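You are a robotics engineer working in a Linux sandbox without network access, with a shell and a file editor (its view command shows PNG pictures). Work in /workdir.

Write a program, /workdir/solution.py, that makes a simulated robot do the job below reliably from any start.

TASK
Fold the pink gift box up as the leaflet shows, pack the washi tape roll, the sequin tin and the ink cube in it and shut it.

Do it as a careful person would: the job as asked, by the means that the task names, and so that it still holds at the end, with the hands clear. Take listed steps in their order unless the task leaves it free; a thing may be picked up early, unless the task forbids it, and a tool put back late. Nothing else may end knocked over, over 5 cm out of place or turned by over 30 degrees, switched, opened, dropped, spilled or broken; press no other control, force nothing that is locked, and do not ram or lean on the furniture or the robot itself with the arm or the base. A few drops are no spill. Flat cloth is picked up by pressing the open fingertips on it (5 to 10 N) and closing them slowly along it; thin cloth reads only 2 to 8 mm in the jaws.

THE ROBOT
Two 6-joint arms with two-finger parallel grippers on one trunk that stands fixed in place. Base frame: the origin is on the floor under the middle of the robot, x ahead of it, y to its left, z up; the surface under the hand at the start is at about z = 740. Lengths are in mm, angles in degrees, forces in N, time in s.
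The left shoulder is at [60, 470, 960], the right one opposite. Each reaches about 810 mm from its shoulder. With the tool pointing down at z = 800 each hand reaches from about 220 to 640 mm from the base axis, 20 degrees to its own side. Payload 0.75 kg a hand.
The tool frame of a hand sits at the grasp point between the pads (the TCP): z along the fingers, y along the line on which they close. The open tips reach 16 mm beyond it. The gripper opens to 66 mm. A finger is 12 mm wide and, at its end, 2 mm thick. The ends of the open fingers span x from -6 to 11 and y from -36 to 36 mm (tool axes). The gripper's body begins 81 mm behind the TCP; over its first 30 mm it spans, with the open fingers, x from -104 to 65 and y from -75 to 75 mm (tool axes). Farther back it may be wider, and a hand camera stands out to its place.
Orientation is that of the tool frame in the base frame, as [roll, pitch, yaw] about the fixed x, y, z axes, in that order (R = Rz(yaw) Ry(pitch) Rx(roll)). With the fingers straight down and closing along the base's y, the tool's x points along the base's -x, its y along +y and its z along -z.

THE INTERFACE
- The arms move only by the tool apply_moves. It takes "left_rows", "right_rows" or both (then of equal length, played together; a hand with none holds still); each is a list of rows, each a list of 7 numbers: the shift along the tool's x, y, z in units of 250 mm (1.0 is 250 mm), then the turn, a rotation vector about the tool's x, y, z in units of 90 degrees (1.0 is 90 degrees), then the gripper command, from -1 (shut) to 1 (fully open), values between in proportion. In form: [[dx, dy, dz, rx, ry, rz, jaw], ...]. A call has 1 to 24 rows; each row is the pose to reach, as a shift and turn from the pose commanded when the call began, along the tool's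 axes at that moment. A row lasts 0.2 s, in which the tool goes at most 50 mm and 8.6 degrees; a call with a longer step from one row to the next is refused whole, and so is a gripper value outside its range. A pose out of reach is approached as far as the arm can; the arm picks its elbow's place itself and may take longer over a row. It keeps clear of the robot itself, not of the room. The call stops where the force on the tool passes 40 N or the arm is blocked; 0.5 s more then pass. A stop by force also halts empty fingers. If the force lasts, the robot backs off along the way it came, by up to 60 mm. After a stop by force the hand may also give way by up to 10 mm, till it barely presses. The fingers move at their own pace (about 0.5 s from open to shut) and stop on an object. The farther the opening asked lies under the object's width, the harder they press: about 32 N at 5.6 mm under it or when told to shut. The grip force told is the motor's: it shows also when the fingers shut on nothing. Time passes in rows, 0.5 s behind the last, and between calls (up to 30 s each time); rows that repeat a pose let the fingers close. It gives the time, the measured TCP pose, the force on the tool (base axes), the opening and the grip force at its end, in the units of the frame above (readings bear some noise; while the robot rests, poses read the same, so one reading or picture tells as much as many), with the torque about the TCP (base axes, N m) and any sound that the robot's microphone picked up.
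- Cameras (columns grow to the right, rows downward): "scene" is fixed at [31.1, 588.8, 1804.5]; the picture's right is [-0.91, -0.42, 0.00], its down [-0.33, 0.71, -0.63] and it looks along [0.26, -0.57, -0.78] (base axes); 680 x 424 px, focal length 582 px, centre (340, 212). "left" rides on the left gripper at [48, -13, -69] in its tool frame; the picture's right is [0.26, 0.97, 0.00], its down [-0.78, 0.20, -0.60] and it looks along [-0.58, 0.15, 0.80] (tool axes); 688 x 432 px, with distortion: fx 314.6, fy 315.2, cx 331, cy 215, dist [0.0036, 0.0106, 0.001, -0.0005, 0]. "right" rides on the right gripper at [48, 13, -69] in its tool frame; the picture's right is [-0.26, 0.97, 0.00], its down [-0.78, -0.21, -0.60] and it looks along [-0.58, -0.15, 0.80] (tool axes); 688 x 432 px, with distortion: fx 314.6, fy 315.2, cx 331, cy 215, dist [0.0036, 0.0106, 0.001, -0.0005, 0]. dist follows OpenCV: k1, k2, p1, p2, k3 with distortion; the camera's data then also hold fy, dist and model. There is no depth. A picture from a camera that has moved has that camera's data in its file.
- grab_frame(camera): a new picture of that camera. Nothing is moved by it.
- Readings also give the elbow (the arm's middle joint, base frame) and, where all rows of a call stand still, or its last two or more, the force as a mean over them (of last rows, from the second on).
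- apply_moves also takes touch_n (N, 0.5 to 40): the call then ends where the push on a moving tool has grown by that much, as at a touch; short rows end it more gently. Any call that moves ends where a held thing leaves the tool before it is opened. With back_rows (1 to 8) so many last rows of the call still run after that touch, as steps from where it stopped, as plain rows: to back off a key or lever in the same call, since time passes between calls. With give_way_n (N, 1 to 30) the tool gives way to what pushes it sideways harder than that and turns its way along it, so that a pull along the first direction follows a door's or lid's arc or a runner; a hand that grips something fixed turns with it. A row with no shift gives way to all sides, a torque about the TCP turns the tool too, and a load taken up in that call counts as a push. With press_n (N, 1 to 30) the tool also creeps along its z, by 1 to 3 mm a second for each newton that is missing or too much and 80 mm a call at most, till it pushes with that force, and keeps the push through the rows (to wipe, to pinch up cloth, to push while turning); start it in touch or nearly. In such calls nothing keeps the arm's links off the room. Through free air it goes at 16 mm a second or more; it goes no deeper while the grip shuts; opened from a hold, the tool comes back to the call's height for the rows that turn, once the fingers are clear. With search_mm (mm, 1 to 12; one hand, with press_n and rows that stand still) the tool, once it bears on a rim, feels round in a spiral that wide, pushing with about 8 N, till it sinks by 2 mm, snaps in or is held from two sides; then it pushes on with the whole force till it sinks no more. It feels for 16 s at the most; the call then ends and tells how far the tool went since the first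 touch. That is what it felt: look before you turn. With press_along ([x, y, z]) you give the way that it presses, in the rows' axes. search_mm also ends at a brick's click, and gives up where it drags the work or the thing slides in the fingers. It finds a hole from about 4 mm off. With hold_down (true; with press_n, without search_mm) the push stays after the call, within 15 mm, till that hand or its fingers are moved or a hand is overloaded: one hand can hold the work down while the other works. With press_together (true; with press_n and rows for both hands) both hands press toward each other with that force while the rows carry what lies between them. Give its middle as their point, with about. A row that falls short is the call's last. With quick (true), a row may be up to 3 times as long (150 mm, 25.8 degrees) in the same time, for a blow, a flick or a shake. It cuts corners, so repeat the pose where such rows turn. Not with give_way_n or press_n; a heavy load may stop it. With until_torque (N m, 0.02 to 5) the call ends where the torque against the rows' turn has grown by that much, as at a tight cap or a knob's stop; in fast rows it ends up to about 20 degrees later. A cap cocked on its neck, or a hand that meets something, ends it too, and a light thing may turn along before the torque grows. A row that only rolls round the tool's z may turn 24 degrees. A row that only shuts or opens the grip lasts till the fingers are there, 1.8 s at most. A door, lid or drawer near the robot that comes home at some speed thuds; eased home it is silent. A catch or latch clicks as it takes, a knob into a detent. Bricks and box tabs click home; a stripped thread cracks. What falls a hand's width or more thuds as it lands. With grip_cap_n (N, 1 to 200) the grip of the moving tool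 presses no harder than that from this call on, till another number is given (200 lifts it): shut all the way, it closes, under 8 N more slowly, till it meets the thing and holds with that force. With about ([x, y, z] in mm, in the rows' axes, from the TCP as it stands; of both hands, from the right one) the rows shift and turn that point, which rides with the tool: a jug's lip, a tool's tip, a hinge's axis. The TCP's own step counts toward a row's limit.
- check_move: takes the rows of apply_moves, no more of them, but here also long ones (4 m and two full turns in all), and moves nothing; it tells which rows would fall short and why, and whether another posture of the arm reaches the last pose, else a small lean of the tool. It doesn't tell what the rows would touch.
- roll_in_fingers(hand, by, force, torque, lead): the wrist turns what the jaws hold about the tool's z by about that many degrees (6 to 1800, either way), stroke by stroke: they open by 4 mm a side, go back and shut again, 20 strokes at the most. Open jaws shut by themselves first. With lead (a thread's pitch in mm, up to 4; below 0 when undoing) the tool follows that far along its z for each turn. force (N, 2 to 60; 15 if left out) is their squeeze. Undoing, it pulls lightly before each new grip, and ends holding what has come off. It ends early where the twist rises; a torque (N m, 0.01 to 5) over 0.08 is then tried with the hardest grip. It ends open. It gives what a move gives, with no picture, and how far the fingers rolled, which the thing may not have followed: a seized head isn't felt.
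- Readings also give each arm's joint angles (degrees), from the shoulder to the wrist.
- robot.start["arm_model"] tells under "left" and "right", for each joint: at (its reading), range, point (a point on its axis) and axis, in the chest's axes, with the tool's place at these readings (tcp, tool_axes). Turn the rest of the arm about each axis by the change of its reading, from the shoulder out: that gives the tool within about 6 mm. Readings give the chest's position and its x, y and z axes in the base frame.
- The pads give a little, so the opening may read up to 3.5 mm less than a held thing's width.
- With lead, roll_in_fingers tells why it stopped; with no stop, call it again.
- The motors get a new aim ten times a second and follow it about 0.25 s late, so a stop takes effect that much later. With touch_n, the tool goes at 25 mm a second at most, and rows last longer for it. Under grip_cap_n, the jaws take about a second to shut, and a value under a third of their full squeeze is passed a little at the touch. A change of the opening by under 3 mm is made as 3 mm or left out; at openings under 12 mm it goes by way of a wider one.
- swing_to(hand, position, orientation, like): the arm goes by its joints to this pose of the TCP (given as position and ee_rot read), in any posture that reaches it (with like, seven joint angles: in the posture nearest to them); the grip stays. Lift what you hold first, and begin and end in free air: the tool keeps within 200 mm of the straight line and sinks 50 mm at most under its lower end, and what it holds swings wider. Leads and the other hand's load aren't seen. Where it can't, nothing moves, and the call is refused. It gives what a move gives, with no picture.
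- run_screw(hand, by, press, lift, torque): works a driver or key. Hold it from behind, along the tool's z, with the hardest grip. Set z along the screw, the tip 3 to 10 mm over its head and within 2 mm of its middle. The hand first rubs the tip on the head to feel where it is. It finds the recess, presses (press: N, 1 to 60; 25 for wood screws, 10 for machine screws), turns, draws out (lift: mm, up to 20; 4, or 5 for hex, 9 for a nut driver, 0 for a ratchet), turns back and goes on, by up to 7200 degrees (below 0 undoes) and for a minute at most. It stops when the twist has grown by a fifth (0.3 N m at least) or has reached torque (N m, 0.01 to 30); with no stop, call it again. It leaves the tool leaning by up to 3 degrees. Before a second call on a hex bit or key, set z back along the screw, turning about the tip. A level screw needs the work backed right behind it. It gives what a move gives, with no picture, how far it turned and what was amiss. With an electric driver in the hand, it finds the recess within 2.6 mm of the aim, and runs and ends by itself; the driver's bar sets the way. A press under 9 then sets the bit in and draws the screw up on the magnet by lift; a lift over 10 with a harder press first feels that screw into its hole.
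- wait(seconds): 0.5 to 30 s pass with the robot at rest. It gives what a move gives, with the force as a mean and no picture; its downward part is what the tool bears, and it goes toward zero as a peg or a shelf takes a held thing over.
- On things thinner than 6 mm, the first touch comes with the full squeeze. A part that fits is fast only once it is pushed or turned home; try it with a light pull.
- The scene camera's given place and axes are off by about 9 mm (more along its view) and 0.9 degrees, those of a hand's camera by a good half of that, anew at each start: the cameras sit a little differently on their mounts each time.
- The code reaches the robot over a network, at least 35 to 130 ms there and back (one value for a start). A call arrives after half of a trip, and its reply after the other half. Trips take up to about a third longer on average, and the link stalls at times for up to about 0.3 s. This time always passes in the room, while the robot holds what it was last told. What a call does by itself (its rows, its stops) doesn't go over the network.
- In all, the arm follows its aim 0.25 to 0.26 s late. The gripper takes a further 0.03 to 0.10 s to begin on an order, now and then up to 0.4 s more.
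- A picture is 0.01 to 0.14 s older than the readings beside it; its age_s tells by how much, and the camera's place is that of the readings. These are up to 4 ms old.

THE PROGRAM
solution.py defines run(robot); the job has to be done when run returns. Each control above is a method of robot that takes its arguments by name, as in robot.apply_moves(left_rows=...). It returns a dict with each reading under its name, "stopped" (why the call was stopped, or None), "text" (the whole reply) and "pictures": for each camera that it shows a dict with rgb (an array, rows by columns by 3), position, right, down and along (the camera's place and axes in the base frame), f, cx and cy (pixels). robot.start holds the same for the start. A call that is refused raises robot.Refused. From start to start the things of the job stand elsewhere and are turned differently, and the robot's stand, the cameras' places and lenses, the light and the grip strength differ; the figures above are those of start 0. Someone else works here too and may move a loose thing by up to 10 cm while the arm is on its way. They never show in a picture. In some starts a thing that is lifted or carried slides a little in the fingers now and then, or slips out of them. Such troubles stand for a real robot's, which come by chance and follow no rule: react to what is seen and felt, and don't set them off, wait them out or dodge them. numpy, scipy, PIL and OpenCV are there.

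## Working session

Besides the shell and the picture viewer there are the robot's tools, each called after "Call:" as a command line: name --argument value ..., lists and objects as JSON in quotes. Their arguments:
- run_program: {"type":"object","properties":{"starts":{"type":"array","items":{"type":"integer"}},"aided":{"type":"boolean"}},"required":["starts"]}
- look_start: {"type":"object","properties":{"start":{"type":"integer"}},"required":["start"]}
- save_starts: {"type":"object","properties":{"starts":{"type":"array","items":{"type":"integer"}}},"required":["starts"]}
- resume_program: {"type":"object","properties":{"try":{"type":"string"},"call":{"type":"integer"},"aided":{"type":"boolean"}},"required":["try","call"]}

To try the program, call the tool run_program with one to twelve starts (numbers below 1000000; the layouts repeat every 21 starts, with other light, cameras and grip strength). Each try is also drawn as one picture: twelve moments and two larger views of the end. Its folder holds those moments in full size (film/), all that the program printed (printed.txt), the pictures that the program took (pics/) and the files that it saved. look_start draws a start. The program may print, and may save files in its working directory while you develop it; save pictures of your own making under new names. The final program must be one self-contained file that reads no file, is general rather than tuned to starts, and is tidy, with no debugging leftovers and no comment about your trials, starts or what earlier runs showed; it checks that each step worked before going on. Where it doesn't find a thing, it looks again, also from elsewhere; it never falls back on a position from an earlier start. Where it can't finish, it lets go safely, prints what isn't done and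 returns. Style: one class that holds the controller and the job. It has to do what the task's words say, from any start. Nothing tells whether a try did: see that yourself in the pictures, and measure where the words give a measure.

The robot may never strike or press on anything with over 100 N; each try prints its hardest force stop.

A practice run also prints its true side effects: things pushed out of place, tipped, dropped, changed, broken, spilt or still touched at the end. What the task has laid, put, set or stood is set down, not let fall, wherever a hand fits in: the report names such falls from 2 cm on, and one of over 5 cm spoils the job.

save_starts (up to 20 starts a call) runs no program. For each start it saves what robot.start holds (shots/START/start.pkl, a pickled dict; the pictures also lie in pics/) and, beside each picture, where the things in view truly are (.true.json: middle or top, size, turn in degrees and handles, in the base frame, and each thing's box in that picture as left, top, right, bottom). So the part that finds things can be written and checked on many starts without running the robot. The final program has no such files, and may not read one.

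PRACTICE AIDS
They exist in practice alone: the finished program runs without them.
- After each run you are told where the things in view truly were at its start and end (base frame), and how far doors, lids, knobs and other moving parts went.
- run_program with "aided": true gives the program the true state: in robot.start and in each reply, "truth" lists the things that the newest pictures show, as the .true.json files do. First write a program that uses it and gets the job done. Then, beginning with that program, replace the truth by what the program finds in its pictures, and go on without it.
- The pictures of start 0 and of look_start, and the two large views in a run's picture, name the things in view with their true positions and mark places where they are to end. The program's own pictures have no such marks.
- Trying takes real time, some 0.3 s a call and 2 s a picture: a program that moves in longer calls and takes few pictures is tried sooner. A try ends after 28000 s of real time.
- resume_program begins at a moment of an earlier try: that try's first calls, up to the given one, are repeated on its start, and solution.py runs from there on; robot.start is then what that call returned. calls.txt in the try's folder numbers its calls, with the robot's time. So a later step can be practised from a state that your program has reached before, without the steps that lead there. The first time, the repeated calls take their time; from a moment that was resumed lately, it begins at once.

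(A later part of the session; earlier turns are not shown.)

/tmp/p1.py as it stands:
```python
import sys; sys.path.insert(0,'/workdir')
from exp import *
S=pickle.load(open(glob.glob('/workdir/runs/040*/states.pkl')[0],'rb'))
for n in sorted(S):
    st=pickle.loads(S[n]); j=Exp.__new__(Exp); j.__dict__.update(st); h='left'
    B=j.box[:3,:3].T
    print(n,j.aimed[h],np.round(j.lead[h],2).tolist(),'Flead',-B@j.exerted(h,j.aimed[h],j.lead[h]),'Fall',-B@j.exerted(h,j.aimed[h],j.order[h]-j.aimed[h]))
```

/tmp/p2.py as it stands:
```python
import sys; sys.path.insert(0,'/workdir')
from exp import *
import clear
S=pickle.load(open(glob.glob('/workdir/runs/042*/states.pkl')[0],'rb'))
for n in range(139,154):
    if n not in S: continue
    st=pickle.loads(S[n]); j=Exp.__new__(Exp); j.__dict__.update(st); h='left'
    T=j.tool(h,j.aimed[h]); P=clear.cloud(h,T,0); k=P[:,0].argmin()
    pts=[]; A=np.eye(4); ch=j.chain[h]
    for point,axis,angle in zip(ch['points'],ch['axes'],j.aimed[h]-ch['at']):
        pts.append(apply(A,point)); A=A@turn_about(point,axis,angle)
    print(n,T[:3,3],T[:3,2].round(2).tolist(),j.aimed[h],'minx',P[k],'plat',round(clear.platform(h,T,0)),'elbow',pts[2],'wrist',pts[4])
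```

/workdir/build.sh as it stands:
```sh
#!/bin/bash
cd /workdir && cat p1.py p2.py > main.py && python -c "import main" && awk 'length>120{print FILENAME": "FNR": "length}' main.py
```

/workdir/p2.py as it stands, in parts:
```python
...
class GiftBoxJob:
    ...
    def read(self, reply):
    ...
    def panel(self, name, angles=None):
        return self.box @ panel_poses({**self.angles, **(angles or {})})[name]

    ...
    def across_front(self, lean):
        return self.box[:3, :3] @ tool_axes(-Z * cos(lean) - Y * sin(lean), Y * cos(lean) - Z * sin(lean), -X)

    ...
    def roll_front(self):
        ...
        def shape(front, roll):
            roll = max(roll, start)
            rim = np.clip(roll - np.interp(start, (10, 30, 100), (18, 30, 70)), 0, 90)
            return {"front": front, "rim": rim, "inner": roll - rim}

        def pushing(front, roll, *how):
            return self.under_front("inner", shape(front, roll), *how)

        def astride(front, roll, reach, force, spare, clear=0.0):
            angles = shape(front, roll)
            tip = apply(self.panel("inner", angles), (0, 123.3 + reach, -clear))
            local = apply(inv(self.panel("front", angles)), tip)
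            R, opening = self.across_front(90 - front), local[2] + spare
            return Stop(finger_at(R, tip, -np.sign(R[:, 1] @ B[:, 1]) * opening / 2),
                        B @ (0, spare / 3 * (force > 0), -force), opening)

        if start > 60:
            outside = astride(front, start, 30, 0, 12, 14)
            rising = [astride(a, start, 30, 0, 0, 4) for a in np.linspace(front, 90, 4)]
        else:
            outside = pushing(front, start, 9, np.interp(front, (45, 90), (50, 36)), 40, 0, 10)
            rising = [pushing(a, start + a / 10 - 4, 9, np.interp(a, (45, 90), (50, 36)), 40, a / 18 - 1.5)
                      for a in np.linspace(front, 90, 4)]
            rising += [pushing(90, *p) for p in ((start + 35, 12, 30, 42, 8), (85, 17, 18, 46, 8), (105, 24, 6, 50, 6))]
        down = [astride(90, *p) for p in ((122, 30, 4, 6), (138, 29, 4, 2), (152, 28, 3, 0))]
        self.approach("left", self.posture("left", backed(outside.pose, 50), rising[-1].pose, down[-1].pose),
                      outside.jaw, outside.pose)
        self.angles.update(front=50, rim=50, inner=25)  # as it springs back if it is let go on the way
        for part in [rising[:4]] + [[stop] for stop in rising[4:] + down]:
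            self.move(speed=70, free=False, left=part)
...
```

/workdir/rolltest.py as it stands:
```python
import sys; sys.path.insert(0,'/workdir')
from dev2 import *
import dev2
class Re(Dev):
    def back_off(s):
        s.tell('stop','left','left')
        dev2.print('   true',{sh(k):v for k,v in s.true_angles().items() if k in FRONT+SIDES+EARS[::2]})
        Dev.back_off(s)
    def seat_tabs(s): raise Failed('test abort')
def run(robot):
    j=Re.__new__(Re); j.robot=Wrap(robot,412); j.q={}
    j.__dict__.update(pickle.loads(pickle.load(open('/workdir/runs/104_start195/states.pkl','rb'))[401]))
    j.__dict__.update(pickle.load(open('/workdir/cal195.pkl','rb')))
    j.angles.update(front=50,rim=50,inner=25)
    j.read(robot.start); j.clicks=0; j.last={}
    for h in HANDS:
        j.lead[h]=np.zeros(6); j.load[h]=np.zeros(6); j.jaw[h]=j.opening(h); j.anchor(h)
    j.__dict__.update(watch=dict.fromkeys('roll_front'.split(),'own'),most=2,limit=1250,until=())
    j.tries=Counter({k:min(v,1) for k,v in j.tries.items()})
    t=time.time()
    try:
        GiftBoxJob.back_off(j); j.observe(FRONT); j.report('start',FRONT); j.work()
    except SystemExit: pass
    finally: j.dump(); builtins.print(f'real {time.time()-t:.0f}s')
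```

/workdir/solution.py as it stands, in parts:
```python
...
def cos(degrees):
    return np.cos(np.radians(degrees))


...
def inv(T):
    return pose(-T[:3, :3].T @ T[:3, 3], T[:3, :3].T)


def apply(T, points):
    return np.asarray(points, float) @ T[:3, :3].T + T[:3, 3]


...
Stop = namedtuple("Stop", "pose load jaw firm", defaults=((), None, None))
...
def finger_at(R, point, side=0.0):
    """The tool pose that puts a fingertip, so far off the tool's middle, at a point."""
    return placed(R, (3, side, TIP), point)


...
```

```bash
cd /workdir && cp main_103.py solution.py; cut -c1-200 runs/108_start195/trace.txt | head -60
```

```text
#418 t899 start: [412  10   5]  FW53(52) RIM45(44) IN20(22) fS91(91) fFE95(93) fBE94(94) nS92(91) nFE92(91) nBE91(90)
#435 t937 move the box to roll the front wall over (from 418): [410  39   7]  FW40(40)
  #443 roll_front:1360 l [2, 62, 67] F [-4, 6, 1] op 28.9 0 FW76 RIM54 IN26 [414.  41.   8.] 0
  #445 roll_front:1360 l [3, 64, 47] F [-7, 5, 31] op 40.0 1 FW68 RIM82 IN32 [414.  41.   8.] 0
  #447 roll_front:1360 l [3, 60, 49] F [1, -2, 5] op 30.4 1 FW80 RIM80 IN22 [414.  41.   8.] 0
Trying to roll the front wall over: stopped in row 2 (left hand): the force on the tool passed its limit at 46 N (the readings are from after the stop); the commanded pose is now the measured one.
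  #448 stop l [3, 60, 49] F [1, -2, 5] op 30.4 1 [414.  41.   8.] 0
   true {'FW': 79.9, 'RIM': 79.6, 'IN': 22.5, 'fS': 91.2, 'fFE': 93.5, 'nS': 91.1, 'nFE': 91.0}
  at #449 ['roll_front:1360', 'move:75', 'move:841']
#455 t975 roll the front wall over (from 435): [414  11   7]  FW52(51) RIM50(47) IN21(24)
#470 t1010 move the box to roll the front wall over (from 455): [414  39   7]  FW41(40)
  #478 roll_front:1360 l [2, 61, 66] F [-5, 8, 2] op 29.9 0 FW74 RIM58 IN26 [417.  40.   8.] 0
  #480 roll_front:1360 l [2, 63, 47] F [-7, 6, 28] op 39.8 1 FW68 RIM82 IN32 [417.  39.   8.] 0
  #482 roll_front:1360 l [2, 64, 48] F [-3, 3, 5] op 31.2 1 FW72 RIM85 IN25 [417.  39.   7.] 0
Trying to roll the front wall over: stopped in row 2 (left hand): the force on the tool passed its limit at 46 N (the readings are from after the stop); the commanded pose is now the measured one.
  #483 stop l [2, 64, 48] F [-3, 3, 5] op 31.2 1 [417.  39.   7.] 0
   true {'FW': 72.7, 'RIM': 85.1, 'IN': 24.8, 'fS': 91.5, 'fFE': 93.5, 'nS': 91.4, 'nFE': 91.0}
  at #484 ['roll_front:1360', 'move:75', 'move:841']
#490 t1048 roll the front wall over (from 470): [415  26   7]  FW52(51) RIM54(48) IN17(24)
```

```bash
cd /workdir && python3 - <<'E'
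s=open('p2.py').read()
a=s.index("        def astride(front, roll, reach, force, spare, clear=0.0):"); b=s.index("        else:\n            outside = pushing(")
new='''        def astride(front, roll, reach, force, spare, tilt=0.0, clear=0.0):
            angles, tilt = shape(front, roll), min(tilt, front - 36)
            tip = apply(self.panel("inner", angles), (0, 123.3 + reach, -clear))
            local = apply(inv(self.panel("front", angles)), tip)
            R, opening = self.across_front(90 - front + tilt), local[2] / cos(tilt) + spare
            return Stop(finger_at(R, tip, -np.sign(R[:, 1] @ B[:, 1]) * opening / 2),
                        B @ (0, spare / 3 * (force > 0), -force), opening)

        if start > 60:  # the outer finger holds the wall up till the inner wall is past the ears' edges
            spare = (-1, -4, 2)[max(self.tries["roll the front wall over"] - 1, 0) % 3]
            outside = astride(front, start, 30, 0, 14, 0, 14)
            rising = [astride(front, 102, 28, 0, 10, 18)]
            rising += [astride(a, 102, 28, 0, spare, 18) for a in np.linspace(front, 90, 4)[1:]]
            rising += [astride(90, 122, 28, 4, spare + 1, 8)]
'''
open('p2.py','w').write(s[:a]+new+s[b:])
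E
./build.sh; sed -i "s/most=2,limit=1250/most=3,limit=1250/; s/j.tries=Counter({k:min(v,1) for k,v in j.tries.items()})/j.tries=Counter({k:min(v,1) for k,v in j.tries.items()}); j.tries['roll the front wall over']=1/" rolltest.py; cp rolltest.py solution.py
```

```text
(no output)
```

Call:
resume_program --try "103_start195" --call 412 --aided true

```text
start 195: the program ran to its end; ended at 1072 s after 93 calls; force stops 1, the hardest at 41 N; side effects: none; picture: runs/109_start195/film.png
truly, at the start (base frame, mm): pink gift box middle [429.0, 17.0, 741.0], turned 173.0 degrees; washi tape roll middle [342.0, -314.0, 750.0], turned -99.0 degrees; pink gift box inside top [429.0, 15.0, 743.0], turned 173.0 degrees; sequin tin middle [467.0, -339.0, 750.0], turned -68.0 degrees; ink cube middle [536.0, -327.0, 750.0], turned -99.0 degrees; price board middle [409.0, -487.0, 777.0], turned -90.0 degrees; header sign middle [489.0, -487.0, 779.0], turned -90.0 degrees; stand post middle [574.0, -452.0, 835.0], turned -90.0 degrees; ball nut middle [329.0, -455.0, 752.0], turned -90.0 degrees; stand post middle [574.0, -522.0, 835.0], turned -90.0 degrees; parts holder middle [492.0, -487.0, 752.0], turned -90.0 degrees; ball nut middle [329.0, -519.0, 752.0], turned -90.0 degrees; pink gift box lid flap middle [394.0, -248.0, 741.0], turned to 0.0 degrees (shut 90.0, open 0.0); pink gift box right back ear middle [314.0, -62.0, 741.0], turned to 0.0 degrees (shut 90.0, open 0.0); pink gift box right side middle [326.0, 30.0, 741.0], turned to 0.0 degrees (shut 90.0, open 0.0); charm peg middle [393.0, -646.0, 758.0], turned -90.0 degrees
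truly, at the end (base frame, mm): pink gift box middle [402.0, 44.0, 741.0], turned -177.0 degrees; washi tape roll middle [342.0, -314.0, 750.0], turned -99.0 degrees; pink gift box inside top [402.0, 42.0, 743.0], turned -177.0 degrees; sequin tin middle [467.0, -339.0, 750.0], turned -68.0 degrees; ink cube middle [536.0, -327.0, 750.0], turned -99.0 degrees; pink gift box inner wall middle [397.0, 124.0, 797.0], turned to 31.8 degrees (shut 90.0, open 0.0); pink gift box wall top middle [396.0, 142.0, 780.0], turned to 57.1 degrees (shut 90.0, open 0.0); pink gift box right front ear middle [346.0, 109.0, 764.0], turned to 89.0 degrees (shut 90.0, open 0.0); pink gift box lid middle [411.0, -139.0, 742.0], turned to -0.1 degrees (shut 90.0, open 0.0); pink gift box left back ear middle [461.0, -20.0, 763.0], turned to 93.1 degrees (shut 90.0, open 0.0); pink gift box front wall middle [397.0, 129.0, 759.0], turned to 51.7 degrees (shut 90.0, open 0.0); pink gift box left lid wing middle [505.0, -137.0, 742.0], turned to 0.4 degrees (shut 90.0, open 0.0); pink gift box lid flap middle [416.0, -224.0, 742.0], turned to 0.4 degrees (shut 90.0, open 0.0); pink gift box back wall middle [407.0, -51.0, 742.0], turned to 0.0 degrees (shut 90.0, open 0.0); pink gift box right back ear middle [350.0, -27.0, 763.0], turned to 90.0 degrees (shut 90.0, open 0.0); pink gift box right lid wing middle [317.0, -147.0, 742.0], turned to 0.5 degrees (shut 90.0, open 0.0)
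truly, parts that move: pink gift box lid flap turns from 90 (shut) to 0 (open) degrees: 0 at the start, 0 to 0.4 on the way, 0.4 at the end; pink gift box right back ear turns from 90 (shut) to 0 (open) degrees: 0 at the start, 0 to 90.5 on the way, 90 at the end; pink gift box right side turns from 90 (shut) to 0 (open) degrees: 0 at the start, 0 to 91.1 on the way, 91 at the end; pink gift box wall top turns from 90 (shut) to 0 (open) degrees: 77.1 at the start, 43.6 to 98 on the way, 57.1 at the end; pink gift box front wall turns from 90 (shut) to 0 (open) degrees: 91.6 at the start, 32 to 91.6 on the way, 51.7 at the end; pink gift box inner wall turns from 90 (shut) to 0 (open) degrees: 20.2 at the start, 20.2 to 57.5 on the way, 31.8 at the end; pink gift box back wall turns from 90 (shut) to 0 (open) degrees: 0.2 at the start, -0 to 2.1 on the way, 0 at the end; pink gift box left back ear turns from 90 (shut) to 0 (open) degrees: 93.7 at the start, 93.1 to 93.7 on the way, 93.1 at the end
real 323s
```

```bash
cd /workdir && cp main_103.py solution.py; cut -c1-200 runs/109_start195/trace.txt | head -60
```

```text
#418 t899 start: [411  11   5]  FW52(52) RIM46(44) IN18(22) fS91(91) fFE95(93) fBE93(94) nS92(91) nFE93(91) nBE91(90)
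#435 t938 move the box to roll the front wall over (from 418): [409  39   8]  FW40(40) RIM48(44)
  #443 roll_front:1363 l [3, 57, 41] F [-3, 6, 3] op 35.1 0 FW91 RIM68 IN31 [412.  41.   8.] 0
  #445 roll_front:1363 l [2, 60, 30] F [-3, 4, 5] op 32.2 1 FW88 RIM91 IN38 [412.  41.   8.] 0
  #447 roll_front:1363 l [1, 63, 30] F [-3, 2, 2] op 40.8 2 FW86 RIM89 IN42 fFE90 [412.  41.   8.] 0
  #449 roll_front:1363 l [0, 62, 23] F [0, -3, 4] op 30.9 1 FW88 RIM97 IN47 [412.  41.   8.] 0
  #451 roll_front:1363 l [1, 62, 20] F [2, -3, 6] op 22.6 2 IN57 [412.  41.   8.] 0
Trying to roll the front wall over: test abort.
  #452 stop l [1, 62, 20] F [2, -3, 6] op 22.6 2 [412.  41.   8.] 0
   true {'FW': 88.6, 'RIM': 97.9, 'IN': 56.7, 'fS': 91.1, 'fFE': 89.6, 'nS': 91.0, 'nFE': 89.6}
  at #453 ['roll_front:1366', 'seat_tabs:9']
#460 t985 roll the front wall over (from 435): [408  31   7]  FW53(52) RIM60(57) IN29(31)
#474 t1018 move the box to roll the front wall over (from 460): [406  43   7] 
  #485 roll_front:1363 l [2, 57, 42] F [-4, 4, 2] op 31.2 0 FW90 RIM68 IN33 [408.  42.   7.] 0
  #487 roll_front:1363 l [2, 59, 32] F [-4, 4, 4] op 28.6 0 FW89 RIM88 IN41 [408.  42.   7.] 0
  #489 roll_front:1363 l [0, 63, 32] F [-2, 1, 2] op 39.3 2 FW85 RIM84 IN47 [408.  42.   7.] 0
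  #491 roll_front:1363 l [1, 61, 30] F [-1, 2, 11] op 30.4 0 IN53 [408.  42.   7.] 0
  #493 roll_front:1363 l [1, 63, 22] F [1, -3, 5] op 22.6 1 FW88 RIM97 IN56 [408.  42.   7.] 0
Trying to roll the front wall over: test abort.
  #494 stop l [1, 63, 22] F [1, -3, 5] op 22.6 1 [408.  42.   7.] 0
   true {'FW': 88.5, 'RIM': 97.4, 'IN': 55.6, 'fS': 91.1, 'fFE': 89.5, 'nS': 91.0, 'nFE': 89.5}
  at #495 ['roll_front:1366', 'seat_tabs:9']
  #501 FIT FAILED [402.  44.   3.] [405.2  40.9   6.4]
  #501 FIT FAILED [402.  44.   3.] [405.2  40.9   6.4]
#505 t1072 roll the front wall over (from 474): [399  43   2]  FW53(52) RIM55(57) IN38(32)
```

```bash
cd /workdir && ./build.sh && diff main.py main_103.py | head -120; wc -l main.py; cmp solution.py main_103.py && echo same
```

```text
1339,1340c1339,1340
<         def astride(front, roll, reach, force, spare, tilt=0.0, clear=0.0):
<             angles, tilt = shape(front, roll), min(tilt, front - 36)
---
>         def astride(front, roll, reach, force, spare, clear=0.0):
>             angles = shape(front, roll)
1343c1343
<             R, opening = self.across_front(90 - front + tilt), local[2] / cos(tilt) + spare
---
>             R, opening = self.across_front(90 - front), local[2] + spare
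1347,1352c1347,1349
<         if start > 60:  # the outer finger holds the wall up till the inner wall is past the ears' edges
<             spare = (-1, -4, 2)[max(self.tries["roll the front wall over"] - 1, 0) % 3]
<             outside = astride(front, start, 30, 0, 14, 0, 14)
<             rising = [astride(front, 102, 28, 0, 10, 18)]
<             rising += [astride(a, 102, 28, 0, spare, 18) for a in np.linspace(front, 90, 4)[1:]]
<             rising += [astride(90, 122, 28, 4, spare + 1, 8)]
---
>         if start > 60:
>             outside = astride(front, start, 30, 0, 12, 14)
>             rising = [astride(a, start, 30, 0, 0, 4) for a in np.linspace(front, 90, 4)]
1361d1357
<         self.angles.update(front=50, rim=50, inner=25)  # as it springs back if it is let go on the way
1831 main.py
same
```

```bash
cd /workdir && timeout 200 python3 chk.py 103; ls v | head; cat chk.py
```

```text
a.png
b.png
c.png
d.png
o1.txt
o2.txt
pinch.png
tape4.png
import sys,glob,re,json
import numpy as np
from PIL import Image,ImageDraw
run=sys.argv[1]
ds=sorted(glob.glob(f'runs/{run}_start*'),key=lambda d:int(d.split('start')[1]))
def crop(f,target,half):
    j=json.load(open(f[:-3]+'json'))
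    j=j.get('camera',j) if isinstance(j.get('camera',None),dict) else j
    p=np.array(target)-j['position']
    u=j['cx']+j['f']*(p@j['right'])/(p@j['along']); v=j['cy']+j['f']*(p@j['down'])/(p@j['along'])
    m=Image.open(f).convert('RGB').crop((int(u-half),int(v-half*0.8),int(u+half),int(v+half*0.8))).resize((260,208),Image.LANCZOS).rotate(180)
    return m
W=Image.new('RGB',(260*6,208*((2*len(ds)+5)//6)))
for i,d in enumerate(ds):
    fs=sorted(glob.glob(d+'/pics/*_*.png'),key=lambda f:int(f.split('/')[-1].split('_')[0]))
    n=[int(f.split('/')[-1].split('_')[0]) for f in fs]
    # the shut_lid step is the last long gap between pictures
    k=max(k for k in range(1,len(n)) if n[k]-n[k-1]>28)
    for jj,f in enumerate((fs[k-3],fs[-1])):
        m=crop(f,(392,32,760),170 if jj==0 else 110)
        ImageDraw.Draw(m).text((3,3),d.split('_')[-1]+' '+f.split('/')[-1],fill=(0,255,0))
        c=2*i+jj
        W.paste(m,((c%6)*260,(c//6)*208))
W.save('v/a.png')Traceback (most recent call last):
  File "/workdir/chk.py", line 18, in <module>
    k=max(k for k in range(1,len(n)) if n[k]-n[k-1]>28)
ValueError: max() iterable argument is empty
```

```bash
cd /workdir && cp main.py solution.py && cp main.py main_110.py && cp p1.py p1_110.py && cp p2.py p2_110.py && python3 -c "import ast;ast.parse(open('solution.py').read())" && sed -n 1315,1400p solution.py
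```

```text
        outside = shifted(way[0].pose, self.box[:3, :3] @ (0, 26, 2))
        self.approach("left", self.posture("left", shifted(outside, 50 * Z), way[0].pose, way[-1].pose), 0, outside)
        self.move(speed=60, left=way)
        self.wait(4)
        self.angles["front"] = 48
        self.move(speed=90, left=[stop.pose for stop in way[:2:-1]] + [backed(way[3].pose, 60)])
        self.withdraw("right")

    def roll_front(self):
        """Stand the front wall up and roll the inner wall down over the ears.

        The push starts close to the inner wall's crease and wipes away from it, so that the rim bends first.
        """
        self.pin("right", -35, 18)
        front, start, B = self.angles["front"], self.angles["rim"] + self.angles["inner"], self.box[:3, :3]

        def shape(front, roll):
            roll = max(roll, start)
            rim = np.clip(roll - np.interp(start, (10, 30, 100), (18, 30, 70)), 0, 90)
            return {"front": front, "rim": rim, "inner": roll - rim}

        def pushing(front, roll, *how):
            return self.under_front("inner", shape(front, roll), *how)

        def astride(front, roll, reach, force, spare, tilt=0.0, clear=0.0):
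            angles, tilt = shape(front, roll), min(tilt, front - 36)
            tip = apply(self.panel("inner", angles), (0, 123.3 + reach, -clear))
            local = apply(inv(self.panel("front", angles)), tip)
            R, opening = self.across_front(90 - front + tilt), local[2] / cos(tilt) + spare
            return Stop(finger_at(R, tip, -np.sign(R[:, 1] @ B[:, 1]) * opening / 2),
                        B @ (0, spare / 3 * (force > 0), -force), opening)

        if start > 60:  # the outer finger holds the wall up till the inner wall is past the ears' edges
            spare = (-1, -4, 2)[max(self.tries["roll the front wall over"] - 1, 0) % 3]
            outside = astride(front, start, 30, 0, 14, 0, 14)
            rising = [astride(front, 102, 28, 0, 10, 18)]
            rising += [astride(a, 102, 28, 0, spare, 18) for a in np.linspace(front, 90, 4)[1:]]
            rising += [astride(90, 122, 28, 4, spare + 1, 8)]
        else:
            outside = pushing(front, start, 9, np.interp(front, (45, 90), (50, 36)), 40, 0, 10)
            rising = [pushing(a, start + a / 10 - 4, 9, np.interp(a, (45, 90), (50, 36)), 40, a / 18 - 1.5)
                      for a in np.linspace(front, 90, 4)]
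            rising += [pushing(90, *p) for p in ((start + 35, 12, 30, 42, 8), (85, 17, 18, 46, 8), (105, 24, 6, 50, 6))]
        down = [astride(90, *p) for p in ((122, 30, 4, 6), (138, 29, 4, 2), (152, 28, 3, 0))]
        self.approach("left", self.posture("left", backed(outside.pose, 50), rising[-1].pose, down[-1].pose),
                      outside.jaw, outside.pose)
        self.angles.update(front=50, rim=50, inner=25)  # as it springs back if it is let go on the way
        for part in [rising[:4]] + [[stop] for stop in rising[4:] + down]:
            self.move(speed=70, free=False, left=part)
        self.load["left"], self.clicks = np.zeros(6), 0
        self.anchor("left")
        self.seat_tabs()

    def on_front(self, y, z):
        return finger_at(self.across_front(0), apply(self.box, (0, y, z)))

    def press_front_home(self):
        """Go astride the standing front wall once more and seat its tabs."""
        self.pin("right", -35, 18)
        self.approach("left", self.posture("left", self.on_front(60, 90), self.on_front(60, 14)), 40,
                      self.on_front(60, 58))
        self.seat_tabs()

    def seat_tabs(self):
        """Squeeze the inner wall against the front wall and push its tabs down into their slots."""
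        at, B, pin = self.on_front, self.box[:3, :3], self.tool("right")
        self.move(speed=50, left=[Stop(at(60, 20), jaw=31), at(60, 14)])
        self.settle("left", at(60, 12), 1.5)
        self.move(speed=50, rest=6, options={"grip_cap_n": 20},
                  left=[Stop(at(62, 12), jaw=26), Stop(at(66, 12), jaw=0)])
        for push in (6, 12, 18):
            if self.opening("left") < 10.5:
                break
            self.move(speed=50, rest=3, left=[Stop(at(67, 12), B @ (0, push, 0))],
                      right=[Stop(pin, B @ (0, -0.7 * push, -22))])
        if self.opening("left") > 13:
            raise Failed("the inner wall did not close")
        self.angles.update(front=90, rim=90, inner=90)
        for push in (22, 30):
            if self.clicks < 2:
                self.move(speed=50, rest=5, left=[Stop(at(68, 12), B @ (0, 3, -push), firm=(push, push + 2))])
        self.move(speed=50, left=[at(68, 9)], right=[Stop(pin, -18 * Z)])
        self.move(speed=80, options=FULL_GRIP, left=[Stop(at(66, 12), jaw=24), at(66, 58)])
        if self.clicks < 2:
            self.move(speed=80, left=[Stop(at(66, 56), jaw=0)])
            self.settle("left", at(66, 54), 1.5)
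```

Call:
run_program --starts '[196,197,198,199,200,201,202,203,204,205,206,207]' --aided false

```text
start 196: the program ran to its end; ended at 1428 s after 667 calls; force stops 0; side effects: none; picture: runs/110_start196/film.png
truly, at the start (base frame, mm): pink gift box middle [470.0, 31.0, 741.0], turned 162.0 degrees; washi tape roll middle [372.0, -304.0, 750.0], turned -100.0 degrees; pink gift box inside top [470.0, 29.0, 743.0], turned 162.0 degrees; sequin tin middle [507.0, -318.0, 750.0], turned -42.0 degrees; ink cube middle [581.0, -301.0, 750.0], turned -112.0 degrees; pink gift box right back ear middle [342.0, -26.0, 741.0], turned to 0.0 degrees (shut 90.0, open 0.0); pink gift box right side middle [371.0, 63.0, 741.0], turned to 0.0 degrees (shut 90.0, open 0.0); pink gift box right lid wing middle [323.0, -117.0, 741.0], turned to 0.0 degrees (shut 90.0, open 0.0); pink gift box lid flap middle [387.0, -224.0, 741.0], turned to 0.0 degrees (shut 90.0, open 0.0); pink gift box back wall middle [441.0, -59.0, 741.0], turned to -0.0 degrees (shut 90.0, open 0.0); price board middle [459.0, -537.0, 777.0], turned -90.0 degrees; pink gift box right front ear middle [402.0, 155.0, 741.0], turned to -0.0 degrees (shut 90.0, open 0.0); stand post middle [624.0, -502.0, 835.0], turned -90.0 degrees; pink gift box left lid wing middle [501.0, -176.0, 741.0], turned to 0.0 degrees (shut 90.0, open 0.0); ball nut middle [379.0, -505.0, 752.0], turned -90.0 degrees; pink gift box lid middle [413.0, -143.0, 741.0], turned to 0.0 degrees (shut 90.0, open 0.0)
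truly, at the end (base frame, mm): pink gift box middle [400.0, 34.0, 741.0], turned 169.0 degrees; pink gift box inside top [400.0, 32.0, 743.0], turned 169.0 degrees; pink gift box wall top middle [414.0, 101.0, 787.0], turned to 87.3 degrees (shut 90.0, open 0.0); pink gift box front wall middle [414.0, 104.0, 764.0], turned to 89.4 degrees (shut 90.0, open 0.0); pink gift box inner wall middle [413.0, 97.0, 765.0], turned to 91.8 degrees (shut 90.0, open 0.0); pink gift box lid flap middle [412.0, 93.0, 762.0], turned to 84.2 degrees (shut 90.0, open 0.0); ball nut middle [379.0, -505.0, 752.0], turned -90.0 degrees; pink gift box right side middle [321.0, 50.0, 764.0], turned to 91.3 degrees (shut 90.0, open 0.0); pink gift box right lid wing middle [326.0, 43.0, 766.0], turned to 95.8 degrees (shut 90.0, open 0.0); pink gift box back wall middle [386.0, -38.0, 764.0], turned to 87.4 degrees (shut 90.0, open 0.0); pink gift box lid middle [399.0, 27.0, 783.0], turned to 95.4 degrees (shut 90.0, open 0.0); price board middle [459.0, -537.0, 777.0], turned -90.0 degrees; pink gift box right back ear middle [332.0, -23.0, 763.0], turned to 89.4 degrees (shut 90.0, open 0.0); ball nut middle [379.0, -569.0, 752.0], turned -90.0 degrees; header sign middle [539.0, -537.0, 779.0], turned -90.0 degrees; pink gift box left lid wing middle [473.0, 14.0, 766.0], turned to 97.1 degrees (shut 90.0, open 0.0)
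truly, parts that move: pink gift box right back ear turns from 90 (shut) to 0 (open) degrees: 0 at the start, -63.3 to 158.8 on the way, 89.4 at the end; pink gift box right side turns from 90 (shut) to 0 (open) degrees: 0 at the start, 0 to 155.9 on the way, 91.3 at the end; pink gift box right lid wing turns from 90 (shut) to 0 (open) degrees: 0 at the start, 0 to 162.7 on the way, 95.8 at the end; pink gift box lid flap turns from 90 (shut) to 0 (open) degrees: 0 at the start, -11.9 to 107.1 on the way, 84.2 at the end; pink gift box back wall turns from 90 (shut) to 0 (open) degrees: -0 at the start, -0.6 to 90.7 on the way, 87.4 at the end; pink gift box right front ear turns from 90 (shut) to 0 (open) degrees: -0 at the start, -57.9 to 159.7 on the way, 89.6 at the end; pink gift box left lid wing turns from 90 (shut) to 0 (open) degrees: 0 at the start, -0.3 to 165.2 on the way, 97.1 at the end; pink gift box lid turns from 90 (shut) to 0 (open) degrees: 0 at the start, -0.2 to 95.4 on the way, 95.4 at the end
The box is folded, packed and shut.

start 197: the program ran to its end; ended at 1383 s after 647 calls; force stops 0; side effects: none; picture: runs/110_start197/film.png
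truly, at the start (base frame, mm): pink gift box middle [443.0, 19.0, 741.0], turned -167.0 degrees; washi tape roll middle [314.0, -280.0, 750.0], turned -108.0 degrees; pink gift box inside top [443.0, 18.0, 743.0], turned -167.0 degrees; sequin tin middle [443.0, -335.0, 750.0], turned -52.0 degrees; ink cube middle [506.0, -331.0, 750.0], turned -88.0 degrees; price board middle [409.0, -487.0, 777.0], turned -90.0 degrees; header sign middle [489.0, -487.0, 779.0], turned -90.0 degrees; stand post middle [574.0, -452.0, 835.0], turned -90.0 degrees; stand post middle [574.0, -522.0, 835.0], turned -90.0 degrees; parts holder middle [492.0, -487.0, 752.0], turned -90.0 degrees; pink gift box right side middle [341.0, -4.0, 741.0], turned to 0.0 degrees (shut 90.0, open 0.0); pink gift box right front ear middle [319.0, 90.0, 741.0], turned to -0.0 degrees (shut 90.0, open 0.0); pink gift box right back ear middle [363.0, -96.0, 741.0], turned to 0.0 degrees (shut 90.0, open 0.0); pink gift box front wall middle [421.0, 111.0, 741.0], turned to -0.0 degrees (shut 90.0, open 0.0); pink gift box lid flap middle [503.0, -242.0, 741.0], turned to 0.0 degrees (shut 90.0, open 0.0); pink gift box wall top middle [415.0, 136.0, 741.0], turned to -0.0 degrees (shut 90.0, open 0.0)
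truly, at the end (base frame, mm): pink gift box middle [396.0, 36.0, 741.0], turned 167.0 degrees; pink gift box inside top [396.0, 34.0, 743.0], turned 167.0 degrees; pink gift box wall top middle [411.0, 103.0, 787.0], turned to 84.8 degrees (shut 90.0, open 0.0); ball nut middle [329.0, -455.0, 752.0], turned -90.0 degrees; pink gift box front wall middle [412.0, 106.0, 764.0], turned to 89.4 degrees (shut 90.0, open 0.0); price board middle [409.0, -487.0, 777.0], turned -90.0 degrees; pink gift box inner wall middle [410.0, 99.0, 765.0], turned to 94.2 degrees (shut 90.0, open 0.0); pink gift box lid flap middle [409.0, 95.0, 762.0], turned to 84.2 degrees (shut 90.0, open 0.0); header sign middle [489.0, -487.0, 779.0], turned -90.0 degrees; pink gift box right side middle [317.0, 54.0, 764.0], turned to 91.0 degrees (shut 90.0, open 0.0); pink gift box right lid wing middle [321.0, 47.0, 766.0], turned to 95.4 degrees (shut 90.0, open 0.0); ball nut middle [329.0, -519.0, 752.0], turned -90.0 degrees; stand post middle [574.0, -452.0, 835.0], turned -90.0 degrees; pink gift box lid middle [394.0, 29.0, 783.0], turned to 95.4 degrees (shut 90.0, open 0.0); pink gift box back wall middle [380.0, -35.0, 764.0], turned to 87.4 degrees (shut 90.0, open 0.0); parts holder middle [492.0, -487.0, 752.0], turned -90.0 degrees
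truly, parts that move: pink gift box right side turns from 90 (shut) to 0 (open) degrees: 0 at the start, 0 to 157.3 on the way, 91 at the end; pink gift box right front ear turns from 90 (shut) to 0 (open) degrees: -0 at the start, -59.8 to 161.4 on the way, 89.6 at the end; pink gift box right back ear turns from 90 (shut) to 0 (open) degrees: 0 at the start, -67.7 to 159.8 on the way, 89.4 at the end; pink gift box front wall turns from 90 (shut) to 0 (open) degrees: -0 at the start, -1.1 to 90.7 on the way, 89.4 at the end; pink gift box lid flap turns from 90 (shut) to 0 (open) degrees: 0 at the start, -12.4 to 107.2 on the way, 84.2 at the end; pink gift box wall top turns from 90 (shut) to 0 (open) degrees: -0 at the start, -0 to 97.9 on the way, 84.8 at the end; pink gift box right lid wing turns from 90 (shut) to 0 (open) degrees: 0 at the start, 0 to 161.9 on the way, 95.4 at the end; pink gift box back wall turns from 90 (shut) to 0 (open) degrees: -0 at the start, -0.8 to 90.7 on the way, 87.4 at the end
Trying to lift the near side: the edge slipped from the fingers.
Trying to lift the far side: the edge slipped from the fingers.
The box is folded, packed and shut.

start 198: the program ran to its end; ended at 1428 s after 721 calls; force stops 1, the hardest at 40 N; side effects: none; picture: runs/110_start198/film.png
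truly, at the start (base frame, mm): pink gift box middle [429.0, 49.0, 741.0], turned -168.0 degrees; washi tape roll middle [365.0, -335.0, 750.0], turned -63.0 degrees; pink gift box inside top [430.0, 48.0, 743.0], turned -168.0 degrees; sequin tin middle [471.0, -330.0, 750.0], turned -90.0 degrees; ink cube middle [547.0, -297.0, 750.0], turned -112.0 degrees; pink gift box right side middle [327.0, 28.0, 741.0], turned to 0.0 degrees (shut 90.0, open 0.0); pink gift box right front ear middle [308.0, 123.0, 741.0], turned to -0.0 degrees (shut 90.0, open 0.0); pink gift box front wall middle [410.0, 142.0, 741.0], turned to -0.0 degrees (shut 90.0, open 0.0); pink gift box right back ear middle [347.0, -63.0, 741.0], turned to 0.0 degrees (shut 90.0, open 0.0); pink gift box wall top middle [405.0, 167.0, 741.0], turned to -0.0 degrees (shut 90.0, open 0.0); pink gift box back wall middle [448.0, -43.0, 741.0], turned to -0.0 degrees (shut 90.0, open 0.0); pink gift box inner wall middle [399.0, 192.0, 741.0], turned to 0.0 degrees (shut 90.0, open 0.0); pink gift box left side middle [531.0, 71.0, 741.0], turned to 0.0 degrees (shut 90.0, open 0.0); price board middle [409.0, -487.0, 777.0], turned -90.0 degrees; pink gift box left front ear middle [511.0, 165.0, 741.0], turned to -0.0 degrees (shut 90.0, open 0.0); pink gift box right lid wing middle [375.0, -152.0, 741.0], turned to 0.0 degrees (shut 90.0, open 0.0)
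truly, at the end (base frame, mm): pink gift box middle [402.0, 39.0, 741.0], turned 165.0 degrees; pink gift box inside top [401.0, 38.0, 743.0], turned 165.0 degrees; pink gift box wall top middle [419.0, 106.0, 787.0], turned to 83.8 degrees (shut 90.0, open 0.0); ball nut middle [329.0, -455.0, 752.0], turned -90.0 degrees; pink gift box front wall middle [420.0, 109.0, 764.0], turned to 89.4 degrees (shut 90.0, open 0.0); price board middle [409.0, -487.0, 777.0], turned -90.0 degrees; pink gift box inner wall middle [418.0, 102.0, 765.0], turned to 95.3 degrees (shut 90.0, open 0.0); pink gift box lid flap middle [417.0, 97.0, 762.0], turned to 84.2 degrees (shut 90.0, open 0.0); pink gift box right side middle [323.0, 60.0, 764.0], turned to 91.4 degrees (shut 90.0, open 0.0); pink gift box right lid wing middle [328.0, 53.0, 766.0], turned to 96.8 degrees (shut 90.0, open 0.0); header sign middle [489.0, -487.0, 779.0], turned -90.0 degrees; ball nut middle [329.0, -519.0, 752.0], turned -90.0 degrees; pink gift box lid middle [400.0, 32.0, 783.0], turned to 95.4 degrees (shut 90.0, open 0.0); stand post middle [574.0, -452.0, 835.0], turned -90.0 degrees; pink gift box back wall middle [383.0, -31.0, 764.0], turned to 87.4 degrees (shut 90.0, open 0.0); parts holder middle [492.0, -487.0, 752.0], turned -90.0 degrees
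truly, parts that move: pink gift box right side turns from 90 (shut) to 0 (open) degrees: 0 at the start, 0 to 157.5 on the way, 91.4 at the end; pink gift box right front ear turns from 90 (shut) to 0 (open) degrees: -0 at the start, -61 to 159.1 on the way, 89.6 at the end; pink gift box front wall turns from 90 (shut) to 0 (open) degrees: -0 at the start, -1.2 to 91.2 on the way, 89.4 at the end; pink gift box right back ear turns from 90 (shut) to 0 (open) degrees: 0 at the start, -68.4 to 155.1 on the way, 89.5 at the end; pink gift box wall top turns from 90 (shut) to 0 (open) degrees: -0 at the start, -0 to 97.8 on the way, 83.8 at the end; pink gift box back wall turns from 90 (shut) to 0 (open) degrees: -0 at the start, -0.9 to 90.6 on the way, 87.4 at the end; pink gift box inner wall turns from 90 (shut) to 0 (open) degrees: 0 at the start, 0 to 109 on the way, 95.3 at the end; pink gift box left side turns from 90 (shut) to 0 (open) degrees: 0 at the start, -0.1 to 157.9 on the way, 91.4 at the end
Trying to lift the near side: the box has moved.
Trying to lift the inner wall: stopped in row 4 (left hand): the force on the tool passed its limit at 40 N (the readings are from after the stop); the commanded pose is now the measured one.
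Trying to pack the ink cube: the ink cube has moved.
The box is folded, packed and shut.

start 199: the program ran to its end; ended at 1328 s after 667 calls; force stops 0; side effects: none; picture: runs/110_start199/film.png
truly, at the start (base frame, mm): pink gift box middle [421.0, 36.0, 741.0], turned -169.0 degrees; washi tape roll middle [388.0, -304.0, 750.0], turned -110.0 degrees; pink gift box inside top [421.0, 34.0, 743.0], turned -169.0 degrees; sequin tin middle [517.0, -320.0, 750.0], turned -84.0 degrees; ink cube middle [588.0, -326.0, 750.0], turned -109.0 degrees; pink gift box right side middle [319.0, 16.0, 741.0], turned to 0.0 degrees (shut 90.0, open 0.0); price board middle [459.0, -437.0, 777.0], turned -90.0 degrees; pink gift box lid flap middle [473.0, -226.0, 741.0], turned to 0.0 degrees (shut 90.0, open 0.0); ball nut middle [379.0, -405.0, 752.0], turned -90.0 degrees; pink gift box right lid wing middle [365.0, -165.0, 741.0], turned to 0.0 degrees (shut 90.0, open 0.0); pink gift box right front ear middle [300.0, 111.0, 741.0], turned to -0.0 degrees (shut 90.0, open 0.0); pink gift box right back ear middle [337.0, -76.0, 741.0], turned to 0.0 degrees (shut 90.0, open 0.0); header sign middle [539.0, -437.0, 779.0], turned -90.0 degrees; stand post middle [624.0, -402.0, 835.0], turned -90.0 degrees; pink gift box lid middle [457.0, -144.0, 741.0], turned to -0.0 degrees (shut 90.0, open 0.0); ball nut middle [379.0, -469.0, 752.0], turned -90.0 degrees
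truly, at the end (base frame, mm): pink gift box middle [383.0, 35.0, 741.0], turned 169.0 degrees; pink gift box inside top [383.0, 34.0, 743.0], turned 169.0 degrees; ball nut middle [379.0, -405.0, 752.0], turned -90.0 degrees; pink gift box wall top middle [397.0, 102.0, 787.0], turned to 84.1 degrees (shut 90.0, open 0.0); price board middle [459.0, -437.0, 777.0], turned -90.0 degrees; pink gift box front wall middle [397.0, 106.0, 764.0], turned to 89.4 degrees (shut 90.0, open 0.0); pink gift box inner wall middle [396.0, 99.0, 765.0], turned to 94.9 degrees (shut 90.0, open 0.0); ball nut middle [379.0, -469.0, 752.0], turned -90.0 degrees; pink gift box lid flap middle [395.0, 94.0, 762.0], turned to 84.2 degrees (shut 90.0, open 0.0); pink gift box right side middle [304.0, 51.0, 764.0], turned to 91.4 degrees (shut 90.0, open 0.0); pink gift box right lid wing middle [309.0, 45.0, 766.0], turned to 96.0 degrees (shut 90.0, open 0.0); header sign middle [539.0, -437.0, 779.0], turned -90.0 degrees; pink gift box back wall middle [369.0, -36.0, 764.0], turned to 87.4 degrees (shut 90.0, open 0.0); pink gift box lid middle [382.0, 28.0, 783.0], turned to 95.4 degrees (shut 90.0, open 0.0); pink gift box right back ear middle [315.0, -21.0, 763.0], turned to 89.5 degrees (shut 90.0, open 0.0); parts holder middle [542.0, -437.0, 752.0], turned -90.0 degrees
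truly, parts that move: pink gift box right side turns from 90 (shut) to 0 (open) degrees: 0 at the start, 0 to 157.3 on the way, 91.4 at the end; pink gift box lid flap turns from 90 (shut) to 0 (open) degrees: 0 at the start, -10.1 to 106.7 on the way, 84.2 at the end; pink gift box right lid wing turns from 90 (shut) to 0 (open) degrees: 0 at the start, 0 to 163 on the way, 96 at the end; pink gift box right front ear turns from 90 (shut) to 0 (open) degrees: -0 at the start, -60.3 to 160.7 on the way, 89.6 at the end; pink gift box right back ear turns from 90 (shut) to 0 (open) degrees: 0 at the start, -67.3 to 160.4 on the way, 89.5 at the end; pink gift box lid turns from 90 (shut) to 0 (open) degrees: -0 at the start, -0.2 to 95.4 on the way, 95.4 at the end; pink gift box front wall turns from 90 (shut) to 0 (open) degrees: -0 at the start, -0.5 to 91.1 on the way, 89.4 at the end; pink gift box wall top turns from 90 (shut) to 0 (open) degrees: -0 at the start, -1.2 to 97.7 on the way, 84.1 at the end
The box is folded, packed and shut.

start 200: the program ran to its end; ended at 1448 s after 722 calls; force stops 0; side effects: none; picture: runs/110_start200/film.png
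truly, at the start (base frame, mm): pink gift box middle [479.0, 24.0, 741.0], turned 177.0 degrees; washi tape roll middle [385.0, -322.0, 750.0], turned -61.0 degrees; pink gift box inside top [479.0, 23.0, 743.0], turned 177.0 degrees; sequin tin middle [479.0, -322.0, 750.0], turned -64.0 degrees; ink cube middle [561.0, -334.0, 750.0], turned -99.0 degrees; pink gift box right side middle [375.0, 30.0, 741.0], turned to 0.0 degrees (shut 90.0, open 0.0); pink gift box right back ear middle [370.0, -64.0, 741.0], turned to 0.0 degrees (shut 90.0, open 0.0); pink gift box right front ear middle [380.0, 126.0, 741.0], turned to -0.0 degrees (shut 90.0, open 0.0); pink gift box right lid wing middle [376.0, -157.0, 741.0], turned to 0.0 degrees (shut 90.0, open 0.0); pink gift box back wall middle [474.0, -70.0, 741.0], turned to -0.0 degrees (shut 90.0, open 0.0); price board middle [409.0, -487.0, 777.0], turned -90.0 degrees; stand post middle [574.0, -452.0, 835.0], turned -90.0 degrees; header sign middle [489.0, -487.0, 779.0], turned -90.0 degrees; ball nut middle [329.0, -455.0, 752.0], turned -90.0 degrees; pink gift box front wall middle [484.0, 119.0, 741.0], turned to -0.0 degrees (shut 90.0, open 0.0); pink gift box lid middle [470.0, -159.0, 741.0], turned to 0.0 degrees (shut 90.0, open 0.0)
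truly, at the end (base frame, mm): pink gift box middle [393.0, 34.0, 741.0], turned 168.0 degrees; pink gift box inside top [392.0, 32.0, 743.0], turned 168.0 degrees; pink gift box wall top middle [407.0, 101.0, 787.0], turned to 85.5 degrees (shut 90.0, open 0.0); ball nut middle [329.0, -455.0, 752.0], turned -90.0 degrees; pink gift box front wall middle [408.0, 104.0, 764.0], turned to 89.4 degrees (shut 90.0, open 0.0); price board middle [409.0, -487.0, 777.0], turned -90.0 degrees; pink gift box inner wall middle [406.0, 97.0, 765.0], turned to 93.6 degrees (shut 90.0, open 0.0); pink gift box lid flap middle [405.0, 93.0, 763.0], turned to 84.6 degrees (shut 90.0, open 0.0); header sign middle [489.0, -487.0, 779.0], turned -90.0 degrees; pink gift box right side middle [313.0, 52.0, 764.0], turned to 91.3 degrees (shut 90.0, open 0.0); pink gift box right lid wing middle [318.0, 45.0, 767.0], turned to 96.5 degrees (shut 90.0, open 0.0); ball nut middle [329.0, -519.0, 752.0], turned -90.0 degrees; pink gift box lid middle [391.0, 27.0, 784.0], turned to 95.0 degrees (shut 90.0, open 0.0); stand post middle [574.0, -452.0, 835.0], turned -90.0 degrees; pink gift box back wall middle [377.0, -37.0, 764.0], turned to 87.4 degrees (shut 90.0, open 0.0); parts holder middle [492.0, -487.0, 752.0], turned -90.0 degrees
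truly, parts that move: pink gift box right side turns from 90 (shut) to 0 (open) degrees: 0 at the start, 0 to 155 on the way, 91.3 at the end; pink gift box right back ear turns from 90 (shut) to 0 (open) degrees: 0 at the start, -60.1 to 159 on the way, 89.4 at the end; pink gift box right front ear turns from 90 (shut) to 0 (open) degrees: -0 at the start, -55.3 to 161.5 on the way, 89.6 at the end; pink gift box right lid wing turns from 90 (shut) to 0 (open) degrees: 0 at the start, -0.6 to 164.5 on the way, 96.5 at the end; pink gift box back wall turns from 90 (shut) to 0 (open) degrees: -0 at the start, -0.7 to 90.7 on the way, 87.4 at the end; pink gift box front wall turns from 90 (shut) to 0 (open) degrees: -0 at the start, -1.6 to 91 on the way, 89.4 at the end; pink gift box lid turns from 90 (shut) to 0 (open) degrees: 0 at the start, -0.2 to 95 on the way, 95 at the end; pink gift box lid flap turns from 90 (shut) to 0 (open) degrees: 0 at the start, -10.8 to 108.1 on the way, 84.6 at the end
Trying to lift the far side: the edge slipped from the fingers.
The box is folded, packed and shut.

start 201: the program ran to its end; ended at 1404 s after 683 calls; force stops 1, the hardest at 40 N; side effects: none; picture: runs/110_start201/film.png
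truly, at the start (base frame, mm): pink gift box middle [430.0, 27.0, 741.0], turned -179.0 degrees; washi tape roll middle [292.0, -289.0, 750.0], turned -80.0 degrees; pink gift box inside top [430.0, 25.0, 743.0], turned -179.0 degrees; sequin tin middle [466.0, -363.0, 750.0], turned -86.0 degrees; ink cube middle [534.0, -363.0, 750.0], turned -116.0 degrees; pink gift box right side middle [326.0, 25.0, 741.0], turned to 0.0 degrees (shut 90.0, open 0.0); pink gift box right back ear middle [328.0, -68.0, 741.0], turned to 0.0 degrees (shut 90.0, open 0.0); pink gift box right front ear middle [324.0, 122.0, 741.0], turned to -0.0 degrees (shut 90.0, open 0.0); pink gift box back wall middle [431.0, -67.0, 741.0], turned to -0.0 degrees (shut 90.0, open 0.0); pink gift box front wall middle [428.0, 121.0, 741.0], turned to -0.0 degrees (shut 90.0, open 0.0); pink gift box lid flap middle [435.0, -241.0, 741.0], turned to 0.0 degrees (shut 90.0, open 0.0); pink gift box right lid wing middle [339.0, -161.0, 741.0], turned to 0.0 degrees (shut 90.0, open 0.0); pink gift box wall top middle [428.0, 147.0, 741.0], turned to -0.0 degrees (shut 90.0, open 0.0); ball nut middle [329.0, -455.0, 752.0], turned -90.0 degrees; pink gift box inner wall middle [427.0, 173.0, 741.0], turned to 0.0 degrees (shut 90.0, open 0.0); pink gift box lid middle [433.0, -156.0, 741.0], turned to 0.0 degrees (shut 90.0, open 0.0)
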